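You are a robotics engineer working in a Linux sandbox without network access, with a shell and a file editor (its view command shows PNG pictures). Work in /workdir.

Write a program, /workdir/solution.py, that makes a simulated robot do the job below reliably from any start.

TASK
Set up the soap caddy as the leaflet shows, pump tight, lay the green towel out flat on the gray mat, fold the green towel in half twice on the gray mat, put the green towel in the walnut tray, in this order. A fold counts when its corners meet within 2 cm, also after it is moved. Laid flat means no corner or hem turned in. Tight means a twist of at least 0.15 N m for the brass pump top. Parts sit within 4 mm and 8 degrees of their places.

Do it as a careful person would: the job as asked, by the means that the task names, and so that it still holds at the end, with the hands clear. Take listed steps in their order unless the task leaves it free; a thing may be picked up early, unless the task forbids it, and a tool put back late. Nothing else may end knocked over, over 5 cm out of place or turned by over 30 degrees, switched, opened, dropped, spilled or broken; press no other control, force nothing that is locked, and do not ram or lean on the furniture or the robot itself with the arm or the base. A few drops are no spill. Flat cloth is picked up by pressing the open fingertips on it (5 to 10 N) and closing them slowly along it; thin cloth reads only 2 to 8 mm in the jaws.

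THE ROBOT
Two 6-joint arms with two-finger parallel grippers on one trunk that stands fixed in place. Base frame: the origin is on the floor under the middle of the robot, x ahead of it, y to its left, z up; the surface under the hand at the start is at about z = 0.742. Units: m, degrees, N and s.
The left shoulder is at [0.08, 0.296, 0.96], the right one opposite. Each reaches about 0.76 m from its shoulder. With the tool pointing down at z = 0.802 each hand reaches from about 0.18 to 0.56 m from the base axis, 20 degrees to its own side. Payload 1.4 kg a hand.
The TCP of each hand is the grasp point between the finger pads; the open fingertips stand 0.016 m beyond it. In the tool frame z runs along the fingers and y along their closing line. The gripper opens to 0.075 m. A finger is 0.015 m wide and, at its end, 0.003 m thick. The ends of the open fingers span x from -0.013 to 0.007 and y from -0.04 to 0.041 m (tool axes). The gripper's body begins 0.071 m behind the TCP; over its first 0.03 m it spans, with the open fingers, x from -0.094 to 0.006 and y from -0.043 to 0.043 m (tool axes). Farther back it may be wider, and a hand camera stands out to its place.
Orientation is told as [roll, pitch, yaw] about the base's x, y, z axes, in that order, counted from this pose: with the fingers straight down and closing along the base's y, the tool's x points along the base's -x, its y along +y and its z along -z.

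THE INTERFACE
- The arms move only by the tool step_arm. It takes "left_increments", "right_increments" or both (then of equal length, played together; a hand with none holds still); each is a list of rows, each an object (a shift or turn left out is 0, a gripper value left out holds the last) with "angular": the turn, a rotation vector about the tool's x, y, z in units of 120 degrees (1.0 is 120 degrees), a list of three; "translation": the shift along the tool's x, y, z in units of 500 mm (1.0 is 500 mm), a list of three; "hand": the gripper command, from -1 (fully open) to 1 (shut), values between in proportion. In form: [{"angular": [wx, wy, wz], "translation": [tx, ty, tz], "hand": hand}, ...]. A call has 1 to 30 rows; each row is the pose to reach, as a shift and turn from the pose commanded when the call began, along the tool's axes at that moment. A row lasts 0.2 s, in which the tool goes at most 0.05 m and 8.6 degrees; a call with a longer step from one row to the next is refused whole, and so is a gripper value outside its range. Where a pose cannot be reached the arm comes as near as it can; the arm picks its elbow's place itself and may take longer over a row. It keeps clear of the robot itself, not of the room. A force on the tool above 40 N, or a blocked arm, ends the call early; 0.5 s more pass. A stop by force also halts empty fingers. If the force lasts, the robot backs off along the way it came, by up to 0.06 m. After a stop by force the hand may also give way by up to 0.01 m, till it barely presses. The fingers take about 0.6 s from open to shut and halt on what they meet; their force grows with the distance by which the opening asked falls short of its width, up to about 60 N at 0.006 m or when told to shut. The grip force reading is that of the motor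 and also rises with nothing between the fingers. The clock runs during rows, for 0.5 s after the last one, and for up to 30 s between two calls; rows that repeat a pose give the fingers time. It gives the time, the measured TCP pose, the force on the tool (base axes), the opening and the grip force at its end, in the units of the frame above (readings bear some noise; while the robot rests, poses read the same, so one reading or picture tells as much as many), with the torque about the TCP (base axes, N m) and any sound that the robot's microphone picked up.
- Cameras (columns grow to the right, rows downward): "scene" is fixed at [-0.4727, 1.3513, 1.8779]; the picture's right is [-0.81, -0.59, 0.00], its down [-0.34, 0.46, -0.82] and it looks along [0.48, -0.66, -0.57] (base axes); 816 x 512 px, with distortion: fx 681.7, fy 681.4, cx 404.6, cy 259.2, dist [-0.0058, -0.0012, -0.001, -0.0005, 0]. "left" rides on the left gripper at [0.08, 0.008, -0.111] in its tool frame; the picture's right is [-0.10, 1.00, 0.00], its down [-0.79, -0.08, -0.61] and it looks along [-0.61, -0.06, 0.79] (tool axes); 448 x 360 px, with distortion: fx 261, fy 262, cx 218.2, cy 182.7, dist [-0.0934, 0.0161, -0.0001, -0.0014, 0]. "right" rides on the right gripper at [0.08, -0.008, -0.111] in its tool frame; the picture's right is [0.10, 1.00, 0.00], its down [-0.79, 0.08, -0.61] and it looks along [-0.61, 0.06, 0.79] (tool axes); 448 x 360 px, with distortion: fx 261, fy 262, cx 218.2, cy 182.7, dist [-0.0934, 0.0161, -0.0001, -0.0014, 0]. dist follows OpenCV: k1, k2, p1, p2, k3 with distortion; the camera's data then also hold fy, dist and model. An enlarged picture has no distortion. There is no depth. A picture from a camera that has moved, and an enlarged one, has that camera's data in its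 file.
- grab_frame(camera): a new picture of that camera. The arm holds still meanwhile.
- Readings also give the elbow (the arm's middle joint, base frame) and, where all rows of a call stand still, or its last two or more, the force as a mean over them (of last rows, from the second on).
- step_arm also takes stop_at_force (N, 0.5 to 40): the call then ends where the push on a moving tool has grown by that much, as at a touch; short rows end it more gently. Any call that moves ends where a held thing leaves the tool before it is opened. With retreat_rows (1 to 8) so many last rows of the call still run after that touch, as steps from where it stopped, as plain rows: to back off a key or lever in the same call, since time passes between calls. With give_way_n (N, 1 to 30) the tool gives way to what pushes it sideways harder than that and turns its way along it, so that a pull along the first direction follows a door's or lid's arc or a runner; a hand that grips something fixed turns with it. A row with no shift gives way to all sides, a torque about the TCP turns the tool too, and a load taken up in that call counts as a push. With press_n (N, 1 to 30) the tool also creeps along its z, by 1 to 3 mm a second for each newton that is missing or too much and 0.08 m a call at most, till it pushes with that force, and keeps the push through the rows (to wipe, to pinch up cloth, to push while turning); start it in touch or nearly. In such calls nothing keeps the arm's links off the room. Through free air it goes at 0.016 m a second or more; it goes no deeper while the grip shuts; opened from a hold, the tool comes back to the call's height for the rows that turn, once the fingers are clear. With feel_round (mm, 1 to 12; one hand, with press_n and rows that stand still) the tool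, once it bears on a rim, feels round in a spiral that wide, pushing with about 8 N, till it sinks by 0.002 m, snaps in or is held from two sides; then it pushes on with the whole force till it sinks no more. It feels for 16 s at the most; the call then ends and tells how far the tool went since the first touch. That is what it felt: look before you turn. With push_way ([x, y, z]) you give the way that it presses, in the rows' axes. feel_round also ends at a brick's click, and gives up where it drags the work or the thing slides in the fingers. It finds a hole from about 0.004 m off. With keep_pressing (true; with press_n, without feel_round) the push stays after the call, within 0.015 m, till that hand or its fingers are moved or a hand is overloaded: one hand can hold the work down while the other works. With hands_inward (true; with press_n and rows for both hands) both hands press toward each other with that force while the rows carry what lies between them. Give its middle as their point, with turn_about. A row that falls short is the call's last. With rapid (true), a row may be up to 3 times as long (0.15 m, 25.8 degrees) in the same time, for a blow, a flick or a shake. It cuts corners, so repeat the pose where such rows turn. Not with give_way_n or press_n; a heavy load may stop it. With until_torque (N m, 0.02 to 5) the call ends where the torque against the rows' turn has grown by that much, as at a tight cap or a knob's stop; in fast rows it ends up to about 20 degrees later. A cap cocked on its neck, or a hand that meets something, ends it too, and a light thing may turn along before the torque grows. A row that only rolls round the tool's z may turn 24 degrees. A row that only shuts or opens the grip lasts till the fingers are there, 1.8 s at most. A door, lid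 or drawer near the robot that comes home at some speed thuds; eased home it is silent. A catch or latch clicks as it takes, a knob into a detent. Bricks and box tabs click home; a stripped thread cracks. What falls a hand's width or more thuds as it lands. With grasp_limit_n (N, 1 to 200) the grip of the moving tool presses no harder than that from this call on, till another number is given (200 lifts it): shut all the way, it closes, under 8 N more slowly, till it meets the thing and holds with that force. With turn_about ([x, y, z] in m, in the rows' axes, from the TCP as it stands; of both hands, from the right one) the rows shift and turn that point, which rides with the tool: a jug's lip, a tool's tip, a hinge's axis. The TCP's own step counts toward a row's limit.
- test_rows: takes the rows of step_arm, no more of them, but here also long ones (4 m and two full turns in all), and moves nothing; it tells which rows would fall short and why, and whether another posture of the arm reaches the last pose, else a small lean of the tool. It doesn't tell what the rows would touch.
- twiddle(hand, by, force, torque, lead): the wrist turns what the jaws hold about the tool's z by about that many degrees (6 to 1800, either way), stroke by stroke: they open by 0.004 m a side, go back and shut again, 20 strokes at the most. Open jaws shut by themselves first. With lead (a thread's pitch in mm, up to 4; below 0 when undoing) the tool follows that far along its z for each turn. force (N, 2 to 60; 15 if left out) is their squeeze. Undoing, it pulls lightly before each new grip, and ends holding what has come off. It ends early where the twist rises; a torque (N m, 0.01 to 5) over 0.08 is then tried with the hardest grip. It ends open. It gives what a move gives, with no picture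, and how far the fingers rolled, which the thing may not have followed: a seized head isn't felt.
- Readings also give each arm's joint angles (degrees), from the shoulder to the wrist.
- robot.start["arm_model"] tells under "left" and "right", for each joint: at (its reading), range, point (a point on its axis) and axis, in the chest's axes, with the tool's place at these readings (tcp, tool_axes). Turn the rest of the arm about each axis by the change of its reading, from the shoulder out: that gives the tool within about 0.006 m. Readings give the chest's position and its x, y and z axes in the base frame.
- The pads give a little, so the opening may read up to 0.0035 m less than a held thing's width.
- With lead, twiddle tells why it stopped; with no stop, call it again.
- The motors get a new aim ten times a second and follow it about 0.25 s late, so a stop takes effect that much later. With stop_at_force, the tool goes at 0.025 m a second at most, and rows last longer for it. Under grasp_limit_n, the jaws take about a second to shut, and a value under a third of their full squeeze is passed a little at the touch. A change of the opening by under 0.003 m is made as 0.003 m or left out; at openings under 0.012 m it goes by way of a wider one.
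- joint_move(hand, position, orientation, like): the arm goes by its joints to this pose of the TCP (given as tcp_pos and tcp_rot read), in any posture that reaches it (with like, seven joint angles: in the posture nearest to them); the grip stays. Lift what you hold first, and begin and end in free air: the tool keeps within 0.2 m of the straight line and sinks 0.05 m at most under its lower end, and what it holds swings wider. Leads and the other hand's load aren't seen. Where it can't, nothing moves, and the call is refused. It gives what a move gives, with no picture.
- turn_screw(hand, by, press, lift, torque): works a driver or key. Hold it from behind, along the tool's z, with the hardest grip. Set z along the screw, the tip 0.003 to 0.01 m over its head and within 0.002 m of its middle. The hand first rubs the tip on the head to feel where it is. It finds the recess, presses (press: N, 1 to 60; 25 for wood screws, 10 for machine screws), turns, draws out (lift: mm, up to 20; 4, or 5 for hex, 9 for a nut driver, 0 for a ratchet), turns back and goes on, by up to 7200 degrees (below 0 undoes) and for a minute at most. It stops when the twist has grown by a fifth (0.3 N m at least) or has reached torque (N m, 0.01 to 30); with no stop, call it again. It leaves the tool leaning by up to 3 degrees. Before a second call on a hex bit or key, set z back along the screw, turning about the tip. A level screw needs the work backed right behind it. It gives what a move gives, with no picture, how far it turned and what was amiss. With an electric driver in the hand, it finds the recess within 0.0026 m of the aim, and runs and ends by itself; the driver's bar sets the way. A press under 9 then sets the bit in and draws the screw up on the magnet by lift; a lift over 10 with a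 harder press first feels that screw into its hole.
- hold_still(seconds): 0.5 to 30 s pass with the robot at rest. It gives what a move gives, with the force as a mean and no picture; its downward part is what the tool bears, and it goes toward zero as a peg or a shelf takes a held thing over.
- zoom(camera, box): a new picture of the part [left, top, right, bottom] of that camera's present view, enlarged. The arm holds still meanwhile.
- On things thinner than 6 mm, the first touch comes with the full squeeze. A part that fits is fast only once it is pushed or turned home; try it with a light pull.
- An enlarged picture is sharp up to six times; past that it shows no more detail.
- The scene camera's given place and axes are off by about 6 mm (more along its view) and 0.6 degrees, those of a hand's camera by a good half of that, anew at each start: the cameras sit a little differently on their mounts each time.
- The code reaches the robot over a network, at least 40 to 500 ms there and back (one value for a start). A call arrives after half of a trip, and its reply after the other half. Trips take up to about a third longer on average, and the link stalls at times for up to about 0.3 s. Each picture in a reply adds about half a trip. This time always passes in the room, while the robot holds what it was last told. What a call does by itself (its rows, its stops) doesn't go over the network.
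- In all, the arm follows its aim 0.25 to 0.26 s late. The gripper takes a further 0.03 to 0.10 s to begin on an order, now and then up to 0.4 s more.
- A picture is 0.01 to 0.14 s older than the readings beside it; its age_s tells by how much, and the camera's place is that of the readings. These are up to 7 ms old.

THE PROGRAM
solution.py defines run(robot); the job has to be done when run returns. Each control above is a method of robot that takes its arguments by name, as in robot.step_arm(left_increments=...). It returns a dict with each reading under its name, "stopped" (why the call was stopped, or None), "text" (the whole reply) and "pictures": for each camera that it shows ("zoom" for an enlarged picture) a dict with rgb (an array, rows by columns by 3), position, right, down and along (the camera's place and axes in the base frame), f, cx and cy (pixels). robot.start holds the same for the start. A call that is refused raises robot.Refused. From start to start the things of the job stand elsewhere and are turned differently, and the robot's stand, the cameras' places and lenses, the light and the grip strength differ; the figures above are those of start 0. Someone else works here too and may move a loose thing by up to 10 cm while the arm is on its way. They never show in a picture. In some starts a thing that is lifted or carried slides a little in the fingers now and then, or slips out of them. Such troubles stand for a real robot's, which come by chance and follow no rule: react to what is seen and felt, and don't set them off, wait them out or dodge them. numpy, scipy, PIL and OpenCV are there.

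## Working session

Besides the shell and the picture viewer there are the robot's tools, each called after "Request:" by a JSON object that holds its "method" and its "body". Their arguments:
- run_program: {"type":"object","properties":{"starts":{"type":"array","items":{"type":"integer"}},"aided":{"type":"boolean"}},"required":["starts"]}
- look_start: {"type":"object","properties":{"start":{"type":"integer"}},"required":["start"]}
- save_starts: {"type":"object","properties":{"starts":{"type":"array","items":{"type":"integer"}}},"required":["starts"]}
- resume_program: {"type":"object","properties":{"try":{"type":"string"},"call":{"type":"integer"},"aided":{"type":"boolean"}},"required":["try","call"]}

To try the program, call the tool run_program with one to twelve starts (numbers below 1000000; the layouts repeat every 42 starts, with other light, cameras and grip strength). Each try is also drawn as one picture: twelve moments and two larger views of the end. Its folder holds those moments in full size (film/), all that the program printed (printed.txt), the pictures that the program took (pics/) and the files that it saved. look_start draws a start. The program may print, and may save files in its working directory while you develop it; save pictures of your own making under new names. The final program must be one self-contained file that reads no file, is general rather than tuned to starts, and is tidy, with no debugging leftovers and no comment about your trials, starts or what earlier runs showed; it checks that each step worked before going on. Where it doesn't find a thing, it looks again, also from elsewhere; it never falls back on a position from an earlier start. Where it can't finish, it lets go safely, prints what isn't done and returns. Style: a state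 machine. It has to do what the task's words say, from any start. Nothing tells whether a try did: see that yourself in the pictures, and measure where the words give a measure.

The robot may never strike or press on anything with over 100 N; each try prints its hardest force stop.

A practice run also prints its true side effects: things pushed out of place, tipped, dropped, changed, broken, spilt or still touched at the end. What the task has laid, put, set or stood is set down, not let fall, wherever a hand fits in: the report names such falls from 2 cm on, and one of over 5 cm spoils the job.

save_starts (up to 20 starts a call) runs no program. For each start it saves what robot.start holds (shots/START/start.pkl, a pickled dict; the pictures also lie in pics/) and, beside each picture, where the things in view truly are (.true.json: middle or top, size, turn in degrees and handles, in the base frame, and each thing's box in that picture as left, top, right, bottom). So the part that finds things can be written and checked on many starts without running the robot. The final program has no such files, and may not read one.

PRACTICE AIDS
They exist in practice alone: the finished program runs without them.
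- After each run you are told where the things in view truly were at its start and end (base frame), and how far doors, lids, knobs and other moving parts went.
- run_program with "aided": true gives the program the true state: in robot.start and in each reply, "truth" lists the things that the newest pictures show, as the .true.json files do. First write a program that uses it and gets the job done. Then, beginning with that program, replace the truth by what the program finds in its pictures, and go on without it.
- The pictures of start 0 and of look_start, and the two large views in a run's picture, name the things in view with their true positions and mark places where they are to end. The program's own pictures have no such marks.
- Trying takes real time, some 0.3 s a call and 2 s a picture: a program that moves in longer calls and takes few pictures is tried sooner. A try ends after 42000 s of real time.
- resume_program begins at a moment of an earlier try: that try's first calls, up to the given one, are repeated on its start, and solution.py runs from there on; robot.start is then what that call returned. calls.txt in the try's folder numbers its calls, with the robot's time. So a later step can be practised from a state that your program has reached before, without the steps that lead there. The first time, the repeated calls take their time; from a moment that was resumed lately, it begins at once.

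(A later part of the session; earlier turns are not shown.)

View /workdir/dev/a.png

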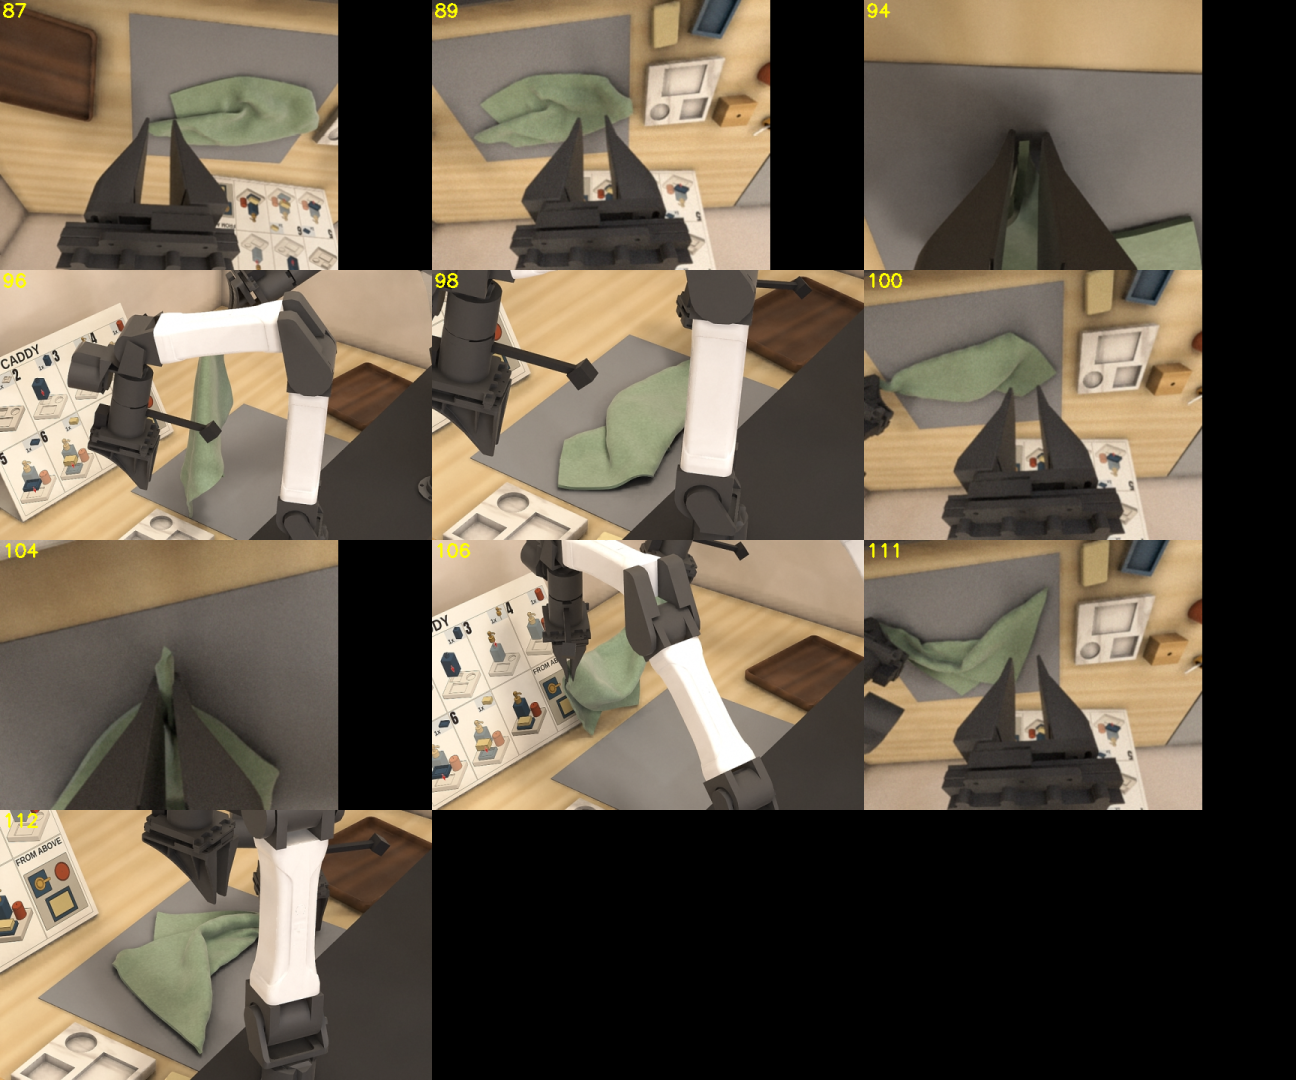

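```bash
cd /workdir; ls dev dev/src; wc -l dev/src/*
```

```text
dev:
a.png
b.png
build.py
cal1.py
cal2.py
cal3.py
cal_006_start0.pkl
col.py
ed.py
fit_008_start1.pkl
fit_008_start3.pkl
fits.py
fric.py
g10.png
g11.png
g12.png
g13.png
g30.png
g31.png
g32.png
g33.png
geo.py
holds.pkl
lg.py
lib0.py
mont.py
o1.py
o2.py
o3.py
o4.py
o5.py
o6.py
o7.py
o8.py
rec.py
rect.py
replay.py
sheet.py
sheet0.png
sheet12.png
sheet18.png
sheet6.png
sol.py
sol_024.py
src
t_a.py
t_b.py
t_job.py
t_parts.py
t_sweep.py
table.py
tv1.py
tv2.py
tv3.py
x.py
zs.py

dev/src:
10_geometry.py
20_things.py
30_vision.py
40_motion.py
50_scout.py
60_parts.py
70_cloth.py
90_job.py
  230 dev/src/10_geometry.py
  239 dev/src/20_things.py
  475 dev/src/30_vision.py
  292 dev/src/40_motion.py
  201 dev/src/50_scout.py
  348 dev/src/60_parts.py
  124 dev/src/70_cloth.py
   69 dev/src/90_job.py
 1978 total
```

```bash
cd /workdir/dev; cat src/10_geometry.py src/40_motion.py
```

```text
"""Sets up the soap caddy, then spreads the towel, folds it twice and lays it in the tray.

The job is a state machine (class Job, at the end). Above it stand its means: the arms'
kinematics, models of the things, edge fitting in the hand cameras' pictures (which also
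calibrates the arms), motion with collision checks, and the handling of parts and of cloth.
Lengths are in m, angles in radians; poses are 4 x 4 matrices in the base frame.
"""
import copy
import itertools
from collections import Counter
from types import SimpleNamespace

import cv2
import numpy as np
from scipy.sparse.csgraph import dijkstra
from scipy.spatial.distance import cdist
from scipy.spatial.transform import Rotation

DEG = np.pi / 180
TABLE = 0.740
MAT_TOP = 0.742
OPEN = 0.075
FINGERTIP = 0.016
UP = np.array([0.0, 0.0, 1.0])


class Setback(Exception):
    """A step did not work out and may be tried again."""


# ---------------------------------------------------------------- poses

def turn(axis, angle):
    """Turn about the x, y or z axis; an array of angles gives an array of poses."""
    i, j = {'x': (1, 2), 'y': (2, 0), 'z': (0, 1)}[axis]
    out = np.zeros(np.shape(angle) + (4, 4)) + np.eye(4)
    out[..., i, i] = out[..., j, j] = np.cos(angle)
    out[..., j, i] = np.sin(angle)
    out[..., i, j] = -np.sin(angle)
    return out


def shift(offset):
    out = np.zeros(np.shape(offset)[:-1] + (4, 4)) + np.eye(4)
    out[..., :3, 3] = offset
    return out


def spin(vector):
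    out = np.eye(4)
    out[:3, :3] = Rotation.from_rotvec(vector).as_matrix()
    return out


def raised(pose, height):
    return shift(np.multiply.outer(height, UP)) @ pose


def inverse(pose):
    return np.linalg.inv(pose)


def apply(pose, points):
    """Points (n x 3) carried by one pose or by each of an array of poses."""
    points = np.asarray(points, float)
    if points.ndim == 1:
        return pose[..., :3, :3] @ points + pose[..., :3, 3]
    return points @ np.swapaxes(pose[..., :3, :3], -1, -2) + pose[..., None, :3, 3]


def norm(vectors):
    return np.linalg.norm(vectors, axis=-1)


def unit(vectors):
    return vectors / np.maximum(norm(vectors), 1e-12)[..., None]


def bearing(vector):
    return np.arctan2(vector[..., 1], vector[..., 0])


def heading(angle):
    return np.stack([np.cos(angle), np.sin(angle), np.zeros(np.shape(angle))], -1)


def wrap(angle, period=2 * np.pi):
    return (angle + period / 2) % period - period / 2


def between(first, second):
    """Shift and rotation vector, in base axes, from one pose to another."""
    return second[:3, 3] - first[:3, 3], Rotation.from_matrix(second[:3, :3] @ first[:3, :3].T).as_rotvec()


def nudged(pose, offset, vector):
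    """The pose shifted, and turned about its own origin, in base axes."""
    return shift(pose[:3, 3] + offset) @ spin(vector) @ shift(-pose[:3, 3]) @ pose


def line(first, second, step=0.015, twist=6 * DEG):
    """Evenly spaced poses after the first one up to the second."""
    offset, vector = between(first, second)
    count = max(1, int(np.ceil(max(norm(offset) / step, norm(vector) / twist))))
    return np.array([nudged(first, offset * k / count, vector * k / count) for k in range(1, count + 1)])


def hand_pose(position, yaw=0.0, tilt=0.0, lean=0.0):
    """Fingers down, camera facing yaw; tilt swings the fingers that way, lean swings them sideways."""
    return shift(position) @ turn('z', yaw) @ turn('y', np.pi - np.asarray(tilt)) @ turn('x', lean)


def grid(*axes):
    """All combinations of the given values, as one flat array for each axis."""
    return [axis.ravel() for axis in np.meshgrid(*axes, indexing='ij')]


# ---------------------------------------------------------------- kinematics

ARM_BASE = {'left': np.array([0.06, 0.3, 0.96]), 'right': np.array([0.06, -0.3, 0.96])}
LINKS = [('z', (0, 0, 0)), ('y', (0.02, 0, 0)), ('y', (0, 0, 0.264)), ('y', (-0.06, 0, 0.245)),
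         ('x', (0, 0, 0.074)), ('z', (0, 0, 0))]
WRIST_TO_TCP = np.array([0.044, 0.0, 0.1663])
JOINT_LOW = np.array([-140, -60, 32, -87, -87, -117]) * DEG
JOINT_HIGH = np.array([140, 115, 150, 87, 87, 117]) * DEG
JOINT_RESERVE = np.array([5, 2, 12, 1.5, 1.5, 1.5]) * DEG
LINK_MASSES = [(1, 1.4, (0, 0, 0.13)), (2, 1.0, (-0.03, 0, 0.12)), (3, 0.5, (0, 0, 0.04)),
               (4, 0.4, (0, 0, 0)), (5, 0.7, (0.005, 0, 0.07))]


def link_frames(side, joints):
    frame, frames = shift(ARM_BASE[side]), []
    for k, (axis, offset) in enumerate(LINKS):
        frame = frame @ shift(offset) @ turn(axis, joints[..., k])
        frames.append(frame)
    return frames


def forward(side, joints):
    return link_frames(side, joints)[-1] @ shift(WRIST_TO_TCP)


def joint_axes(frames):
    """A point on each joint's axis, and its direction."""
    points = np.stack([frame[..., :3, 3] for frame in frames], -2)
    axes = np.stack([frame[..., :3, 'xyz'.index(link[0])] for frame, link in zip(frames, LINKS)], -2)
    return points, axes


def backward(side, pose):
    """Joint angles for a pose or an array of poses; out of reach, the elbow is past its limit."""
    wrist = apply(pose, -WRIST_TO_TCP) - ARM_BASE[side]
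    swing = bearing(wrist)
    rest = turn('z', -swing) @ pose
    pitch = np.arctan2(rest[..., 0, 2], rest[..., 2, 2]) % (2 * np.pi)
    out = norm(wrist[..., :2]) - 0.02 - 0.074 * np.sin(pitch)
    high = wrist[..., 2] - 0.074 * np.cos(pitch)
    upper, lower = 0.264, np.hypot(0.06, 0.245)
    bend = np.arccos(np.clip((out ** 2 + high ** 2 - upper ** 2 - lower ** 2) / (2 * upper * lower), -1, 1))
    shoulder = np.arctan2(out, high) - np.arctan2(lower * np.sin(bend), upper + lower * np.cos(bend))
    elbow = bend + np.arctan2(0.06, 0.245)
    return np.stack([swing, shoulder, elbow, pitch - shoulder - elbow,
                     -np.arcsin(np.clip(rest[..., 1, 2], -1, 1)),
                     np.arctan2(rest[..., 1, 0], rest[..., 1, 1])], -1)


def leeway(joints, reserve=0.0):
    """How far the joints are from their nearest limit."""
    return (np.minimum(joints - JOINT_LOW, JOINT_HIGH - joints) + reserve).min(-1)


def gravity_load(side, joints):
    """Torque of the arm's own weight on joints 2 to 5, in units of its usual size."""
    frames = link_frames(side, joints)
    points, axes = joint_axes(frames)
    torque = np.zeros(np.shape(joints))
    for link, mass, centre in LINK_MASSES:
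        lever = apply(frames[link], centre)[..., None, :] - points
        torque[..., :link + 1] += (np.cross(lever, -9.81 * mass * UP) * axes).sum(-1)[..., :link + 1]
    return torque[..., 1:5] / [6, 3, 0.5, 0.3]


class Rig:
    """How an arm and its camera truly stand, as against the motors' readings.

    The values are 6 joint offsets, 4 sags under load, 3 backlashes, 6 errors of the camera's mount
    and 8 of length (the base's place, the two long links, the tool's place).
    """
    SPREAD = np.array([0.01] * 3 + [0.05] * 3 + [0.006] * 4 + [0.002] * 3 + [0.003] * 3 + [0.006] * 3
                      + [0.015] * 3 + [0.002] * 2 + [0.004] * 3)

    def __init__(self, side, stated_mount):
        self.side = side
        self.stated_mount = stated_mount
        self.values = np.zeros(len(self.SPREAD))

    def basis(self, joints, play):
        out = np.zeros(np.shape(joints) + (13,))
        out[..., range(6), range(6)] = 1
        out[..., range(1, 5), range(6, 10)] = gravity_load(self.side, joints)
        out[..., (0, 4, 5), range(10, 13)] = (play + 0 * joints)[..., (0, 4, 5)]
        return out

    def error(self, joints, play=0.0):
        """True joint angles less the read ones; play tells which way each joint last went."""
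        return self.basis(joints, play) @ self.values[:13]

    @staticmethod
    def stretch(frames):
        """The directions in which the errors of length move the tool."""
        hand = frames[5][..., :3, :3]
        return np.concatenate([np.eye(3) + 0 * hand, frames[1][..., :3, 2:3], frames[2][..., :3, 2:3], hand], -1)

    def tool(self, frames):
        return shift(self.stretch(frames) @ self.values[19:]) @ frames[-1] @ shift(WRIST_TO_TCP)

    def firmness(self):
        """Inverse covariance of the values: each is small, and so is their effect on the TCP's usual place."""
        place = ARM_BASE[self.side] + [0.33, 0, -0.12]
        joints = backward(self.side, hand_pose(place))
        frames = link_frames(self.side, joints)
        pivots, axes = joint_axes(frames)
        effect = np.hstack([np.cross(axes, place - pivots).T @ self.basis(joints, 0), np.zeros((3, 6)),
                            self.stretch(frames)])
        return np.diag(self.SPREAD ** -2) + effect.T @ effect / 0.004 ** 2

    def mount(self):
        return self.stated_mount @ shift(self.values[13:16]) @ spin(self.values[16:19])


# ---------------------------------------------------------------- moving

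FRICTION = np.array([0.24, 0.6, 0.56, 0.28, 0.34, 0.27]) * DEG
JOINT_COST = np.array([1.3, 1.3, 1.1, 0.9, 0.9, 0.8])
TABLE_SLAB = Solid(shift([0.5, 0, TABLE - 0.5]), (2, 3, 1))
OVER_THE_TABLE = Solid(shift([0.7, 0, 0.345]), (1, 2, 1))
LINE_OF_SIGHT = unit(np.array([0.0, -0.36, 1.0]))


class Arm:
    """One arm: its latest readings, what it holds, and its calibrated kinematics.

    Joint angles are in the motors' terms, poses are true ones. The wind is how far the command
    leads each joint to overcome its friction; the slack is what the last picture showed to be off.
    """

    def __init__(self, side, start):
        self.side = side
        self.play, self.wind, self.slack = np.zeros((3, 6))
        self.opening = OPEN
        self.held, self.grasp = None, None
        self.note(start)
        self.rig = Rig(side, inverse(forward(side, self.joints)) @ stated_camera(start['pictures'][side]))

    def note(self, reply):
        roll, pitch, yaw = np.array(reply[f'{self.side}_tcp_rot']) * DEG
        pose = shift(reply[f'{self.side}_tcp_pos']) @ turn('z', yaw) @ turn('y', pitch) @ turn('x', roll)
        self.joints = backward(self.side, pose @ turn('y', np.pi))
        self.width = reply[f'{self.side}_grip_width']
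        self.carry_along()

    def carry_along(self):
        if self.held:
            self.held.pose = self.pose() @ self.grasp

    def frames(self, joints):
        return link_frames(self.side, joints + self.rig.error(joints, self.play) + self.slack)

    def pose(self, joints=None):
        return self.rig.tool(self.frames(self.joints if joints is None else joints))

    def solve(self, poses):
        stretch = self.rig.stretch(link_frames(self.side, backward(self.side, poses))) @ self.rig.values[19:]
        joints = backward(self.side, shift(-stretch) @ poses)
        return joints - self.rig.error(joints, self.play) - self.slack

    def outward(self, place):
        """The direction from the arm's base to a place."""
        return bearing(place - ARM_BASE[self.side])

    def balls(self, joints):
        """The arm and the hand's body as balls: centres and radii. The camera is the last."""
        frames = self.frames(joints)
        sets = [(frames[link], np.array(balls)) for link, balls in ARM_BALLS.items()]
        sets.append((self.rig.tool(frames), HAND_BALLS))
        return (np.concatenate([apply(frame, balls[:, :3]) for frame, balls in sets], -2),
                np.concatenate([balls[:, 3] for _, balls in sets]))

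    def obstacle(self, joints=None):
        joints = self.joints if joints is None else joints
        centres, radii = self.balls(joints)
        fingers = apply(self.pose(joints), finger_points(self.width)[::4])
        return Balls(np.vstack([centres, fingers]), np.concatenate([radii, np.full(len(fingers), 0.008)]))

    def room(self, joints, obstacles, points):
        """Clearance of the arm and of these points of the tool frame, for each set of joint angles."""
        centres, radii = self.balls(joints)
        links = len(radii) - len(HAND_BALLS)
        to_itself = (norm(centres[..., :links, :] - centres[..., -1:, :]) - radii[:links] - radii[-1]).min(-1)
        moving = len(ARM_BALLS[1])
        body = np.minimum(to_itself, gap(centres[..., moving:, :], radii[moving:], obstacles)) - 0.004
        return np.minimum(body, gap(apply(self.pose(joints), points), 0.0, obstacles))

    def tool_points(self):
        """The fingers and what they hold, as points of the tool frame."""
        load = [solid.skin() for solid in self.held.solids(self.grasp)] if self.held else []
        return np.vstack([finger_points(self.width)] + load)

    def commands(self, path):
        """The joint angles to command along a path, from the present ones on, and the winds there."""
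        path = np.vstack([self.joints, path])
        winds = [self.wind]
        for step in np.diff(path, axis=0):
            winds.append(np.clip(winds[-1] + 5 * step, -FRICTION, FRICTION))
        return path + winds, np.array(winds)


def joint_line(first, second):
    count = int(np.abs(second - first).max() / (1.5 * DEG)) + 1
    return np.linspace(first, second, count + 1)[1:]


def resample(values, stations, wanted):
    return np.stack([np.interp(wanted, stations, column) for column in np.transpose(values)], -1)


def as_row(step, opening):
    return {'translation': (step[:3, 3] / 0.5).tolist(),
            'angular': (Rotation.from_matrix(step[:3, :3]).as_rotvec() / (120 * DEG)).tolist(),
            'hand': float(np.clip(1 - 2 * opening / OPEN, -1, 1))}


class Body:
    """The robot with what it knows of the room: moves that keep clear of things, and pictures."""

    def __init__(self, robot):
        self.robot = robot
        self.left, self.right = Arm('left', robot.start), Arm('right', robot.start)
        self.things = make_things()
        self.unseen = {'table': OVER_THE_TABLE, 'ahead': Solid(shift([1.02, 0, 0.88]), (1, 2, 0.3)),
                       'right': Solid(shift([0.5, -0.93, 1]), (2, 1, 2))}
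        self.random = np.random.default_rng(0)
        self.wood, self.reply = {}, robot.start

    def other(self, arm):
        return self.left if arm is self.right else self.right

    def solids(self, *but):
        return others(self.things.values(), *but)

    def furniture(self):
        return [TABLE_SLAB, *ROBOT_BODY, *self.unseen.values()]

    def obstacles(self, arm, *but):
        return self.furniture() + self.solids(arm.held, *but) + [self.other(arm).obstacle()]

    def send(self, **arguments):
        """Calls step_arm and takes in its readings; tells whether the rows ran to their end."""
        self.reply = self.robot.step_arm(**arguments)
        self.left.note(self.reply)
        self.right.note(self.reply)
        if self.left.held and 'left the tool' in (self.reply['stopped'] or ''):
            self.lose(self.left)
        return not self.reply['stopped'] and 'out of reach' not in self.reply['text']

    def drive(self, paths, pace=0.04, twist=8 * DEG, wait=0, **options):
        """Plays paths of joint angles (equally long, by arm); tells whether they ran to their end."""
        plans = {arm: arm.commands(path) for arm, path in paths.items()}
        effort = 1e-6
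        for arm, (commands, _) in plans.items():
            poses = forward(arm.side, commands)
            steps = inverse(poses[:-1]) @ poses[1:]
            effort = np.maximum(effort, np.maximum(norm(steps[:, :3, 3]) / pace,
                                                   Rotation.from_matrix(steps[:, :3, :3]).magnitude() / twist))
        stations = np.concatenate([[0], np.cumsum(effort)])
        moments = np.append(np.linspace(0, stations[-1], int(np.ceil(stations[-1])) + 1), [stations[-1]] * wait)
        for first in range(0, len(moments) - 1, 30):
            chunk, rows = moments[first:first + 31], {}
            for arm, (commands, winds) in plans.items():
                poses = forward(arm.side, resample(commands, stations, chunk))
                rows[f'{arm.side}_increments'] = [as_row(step, arm.opening) for step in inverse(poses[0]) @ poses[1:]]
                arm.wind = resample(winds, stations, chunk[-1])
                for step in np.diff(resample(commands - winds, stations, chunk), axis=0):
                    arm.play = np.clip(arm.play + step / 0.003, -1, 1)
            if not self.send(**rows, **options):
                return False
        return True

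    @staticmethod
    def lose(arm):
        thing, arm.held.pose, arm.held = arm.held, None, None
        raise Setback(f'the {thing.name} slipped out of the jaws')

    def follow(self, courses, **options):
        """Moves tools through poses (equally many, by arm)."""
        paths = {arm: arm.solve(np.array(poses)) for arm, poses in courses.items()}
        for arm, path in paths.items():
            if leeway(path, JOINT_RESERVE).min() < min(0, leeway(arm.joints, JOINT_RESERVE)):
                raise Setback(f"a move lies beyond the {arm.side} arm's reach")
        return self.drive(paths, **options)

    def glide(self, arm, *poses, **options):
        """Moves the tool in straight lines through the poses."""
        corners = [arm.pose(), *poses]
        return self.follow({arm: np.vstack([line(a, b, 0.004, 2 * DEG) for a, b in zip(corners, poses)])}, **options)

    def rise(self, arm, height=0.055):
        """Lifts the tool straight up, as far of that height as it reaches."""
        path = arm.solve(raised(arm.pose(), np.arange(0.005, height + 0.001, 0.005)))
        reachable = np.append(leeway(path, JOINT_RESERVE) >= 0, False).argmin()
        if reachable:
            self.drive({arm: path[:reachable]}, pace=0.015)

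    def settle(self, arm, pose, within=0.0006, tries=3):
        """Works off what the soft joints leave of the way to a pose in free air."""
        for _ in range(tries):
            offset, vector = between(arm.pose(), pose)
            if norm(offset * [1, 1, 0.6]) < within and norm(vector) < 15 * within:
                break
            self.glide(arm, pose)

    def set_jaws(self, arms, opening, force=200, wait=1, **options):
        for arm in arms:
            arm.opening = opening
        return self.drive({arm: [arm.joints] for arm in arms}, wait=wait, grasp_limit_n=force, **options)

    def route(self, arm, goal, margin):
        """A clear path of joint angles to the goal, or None. What is held stays low, and upright if it is."""
        obstacles, points = self.obstacles(arm), arm.tool_points()
        ends = np.array([arm.joints, goal])
        end_poses, end_room = arm.pose(ends), arm.room(ends, obstacles, points)
        upright = arm.held and (end_poses @ arm.grasp)[:, 2, 2].min() > 0.95

        def allowed(joints):
            poses = arm.pose(joints)
            needed = (end_room + 0.2 * cdist(poses[:, :3, 3], end_poses[:, :3, 3])).min(-1) - 0.002
            good = arm.room(joints, obstacles, points) >= np.minimum(margin, needed)
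            return good & ((poses @ arm.grasp)[:, 2, 2] > 0.92) if upright else good

        if allowed(joint_line(*ends)).all():
            return joint_line(*ends)
        midway = line(*end_poses, 0.08, 1.0)
        lifted = [arm.solve(raised(pose, np.array([0.025, 0.05, 0.09, 0.14]))) for pose in [end_poses[0], *midway]]
        scattered = ends.mean(0) + self.random.normal(size=(120, 6)) * [0.4, 0.4, 0.4, 0.5, 0.3, 0.7]
        around = arm.solve(shift(self.random.normal(size=(50, 3)) * [0.08, 0.08, 0.008]) @ self.random.choice(midway, 50))
        stops = np.vstack(lifted + [around] * bool(arm.held) + [scattered])
        stops = np.vstack([ends, stops[(leeway(stops) > 3 * DEG) & allowed(stops)][:50]])
        costs = cdist(stops * JOINT_COST, stops * JOINT_COST) + 0.1
        if arm.held:
            costs += 12 * np.maximum(arm.pose(stops)[:, 2, 3] - end_poses[:, 2, 3].max(), 0)
        for _ in range(250):
            distances, previous = dijkstra(costs, indices=1, return_predecessors=True)
            if not np.isfinite(distances[0]):
                break
            here, legs = 0, []
            while here != 1:
                legs.append(joint_line(stops[here], stops[previous[here]]))
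                if not allowed(legs[-1]).all():
                    costs[here, previous[here]] = costs[previous[here], here] = np.inf
                    break
                here = previous[here]
            else:
                return np.vstack(legs)
        return None

    def travel(self, arm, pose, margin=0.018, **options):
        """Takes the tool to a pose on a path that keeps clear of everything known."""
        arm.slack = np.zeros(6)
        goal = arm.solve(pose)
        path = self.route(arm, goal, margin) if leeway(goal, JOINT_RESERVE) > 0 else None
        if path is None:
            raise Setback(f'no clear way for the {arm.side} arm')
        if not self.drive({arm: path}, **options):
            raise Setback(f'the {arm.side} arm was stopped on its way')

    def posture(self, arm, swing, reach, height, tilt, twist=0):
        """A pose given about the arm's own base, in degrees; swing and twist count away from the other arm."""
        way = DEG if arm is self.left else -DEG
        place = ARM_BASE[arm.side] * [1, 1, 0] + reach * heading(swing * way) + height * UP
        return hand_pose(place, (swing + twist) * way, tilt * DEG)

    def park(self, arm):
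        self.travel(arm, self.posture(arm, -3, 0.26, 0.99, 10))

    def picture(self, arm, target=None, width=None):
        """A view from the hand's camera: the whole one, or enlarged to that width around a target."""
        box = WHOLE_VIEW
        if target is not None:
            local = apply(inverse(arm.pose() @ arm.rig.mount()), target)
            size = np.array(WHOLE_VIEW[2:])
            half = size / 2 * np.clip(260 * width / norm(local) / size[1], 0.25, 1)
            middle = np.clip(size / 2 + 255 * local[:2] / local[2], half, size - half)
            box = np.concatenate([middle - half, middle + half]).round().astype(int).tolist()
        picture = self.robot.zoom(camera=arm.side, box=box)['pictures']['zoom']
        view = View(picture, arm, self.wood.get(arm.side))
        view.blank(self.other(arm).obstacle())
        self.wood[arm.side] = view.wood
        return view

    def aim(self, arm, target, distance, unlike=(), slant=0.0, subject=None):
        """Brings the camera to look at a target, from near the given slant and unlike the given views."""
        yaw, tilt, lean, span = grid(np.arange(-180, 180, 15) * DEG, np.arange(-35, 66, 10) * DEG,
                                     np.array([-20, 0, 20]) * DEG, distance * np.array([0.85, 1, 1.2, 1.5]))
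        cameras = hand_pose(np.zeros(3), yaw, tilt, lean) @ arm.rig.mount()
        rays = cameras[:, :3, :3] @ LINE_OF_SIGHT
        eyes = target - rays * span[:, None]
        poses = hand_pose(eyes - cameras[:, :3, 3], yaw, tilt, lean)
        joints = arm.solve(poses)
        cost = 0.4 * norm((joints - arm.joints) * JOINT_COST) + 2.5 * np.abs(np.log(span / distance))
        cost += 1.5 * (np.arccos(-rays[:, 2]) - slant) ** 2
        for view in unlike:
            cost += 2 * np.exp(-(norm(rays - unit(target - view.eye)) / 0.45) ** 2)
        order = np.argsort(cost)
        obstacles, points = self.obstacles(arm), arm.tool_points()[::3]
        screens = [solid for solid in self.solids(subject) + ROBOT_BODY if solid.distance(target) > 0.015]
        for batch in np.array_split(order[leeway(joints[order]) > 4 * DEG], 8):
            for k in batch[arm.room(joints[batch], obstacles, points) > 0.025]:
                if not any(solid.hides(eyes[k], target, 0.008) for solid in screens):
                    return self.travel(arm, poses[k])
        raise Setback(f'no place for the {arm.side} camera to look from')
```

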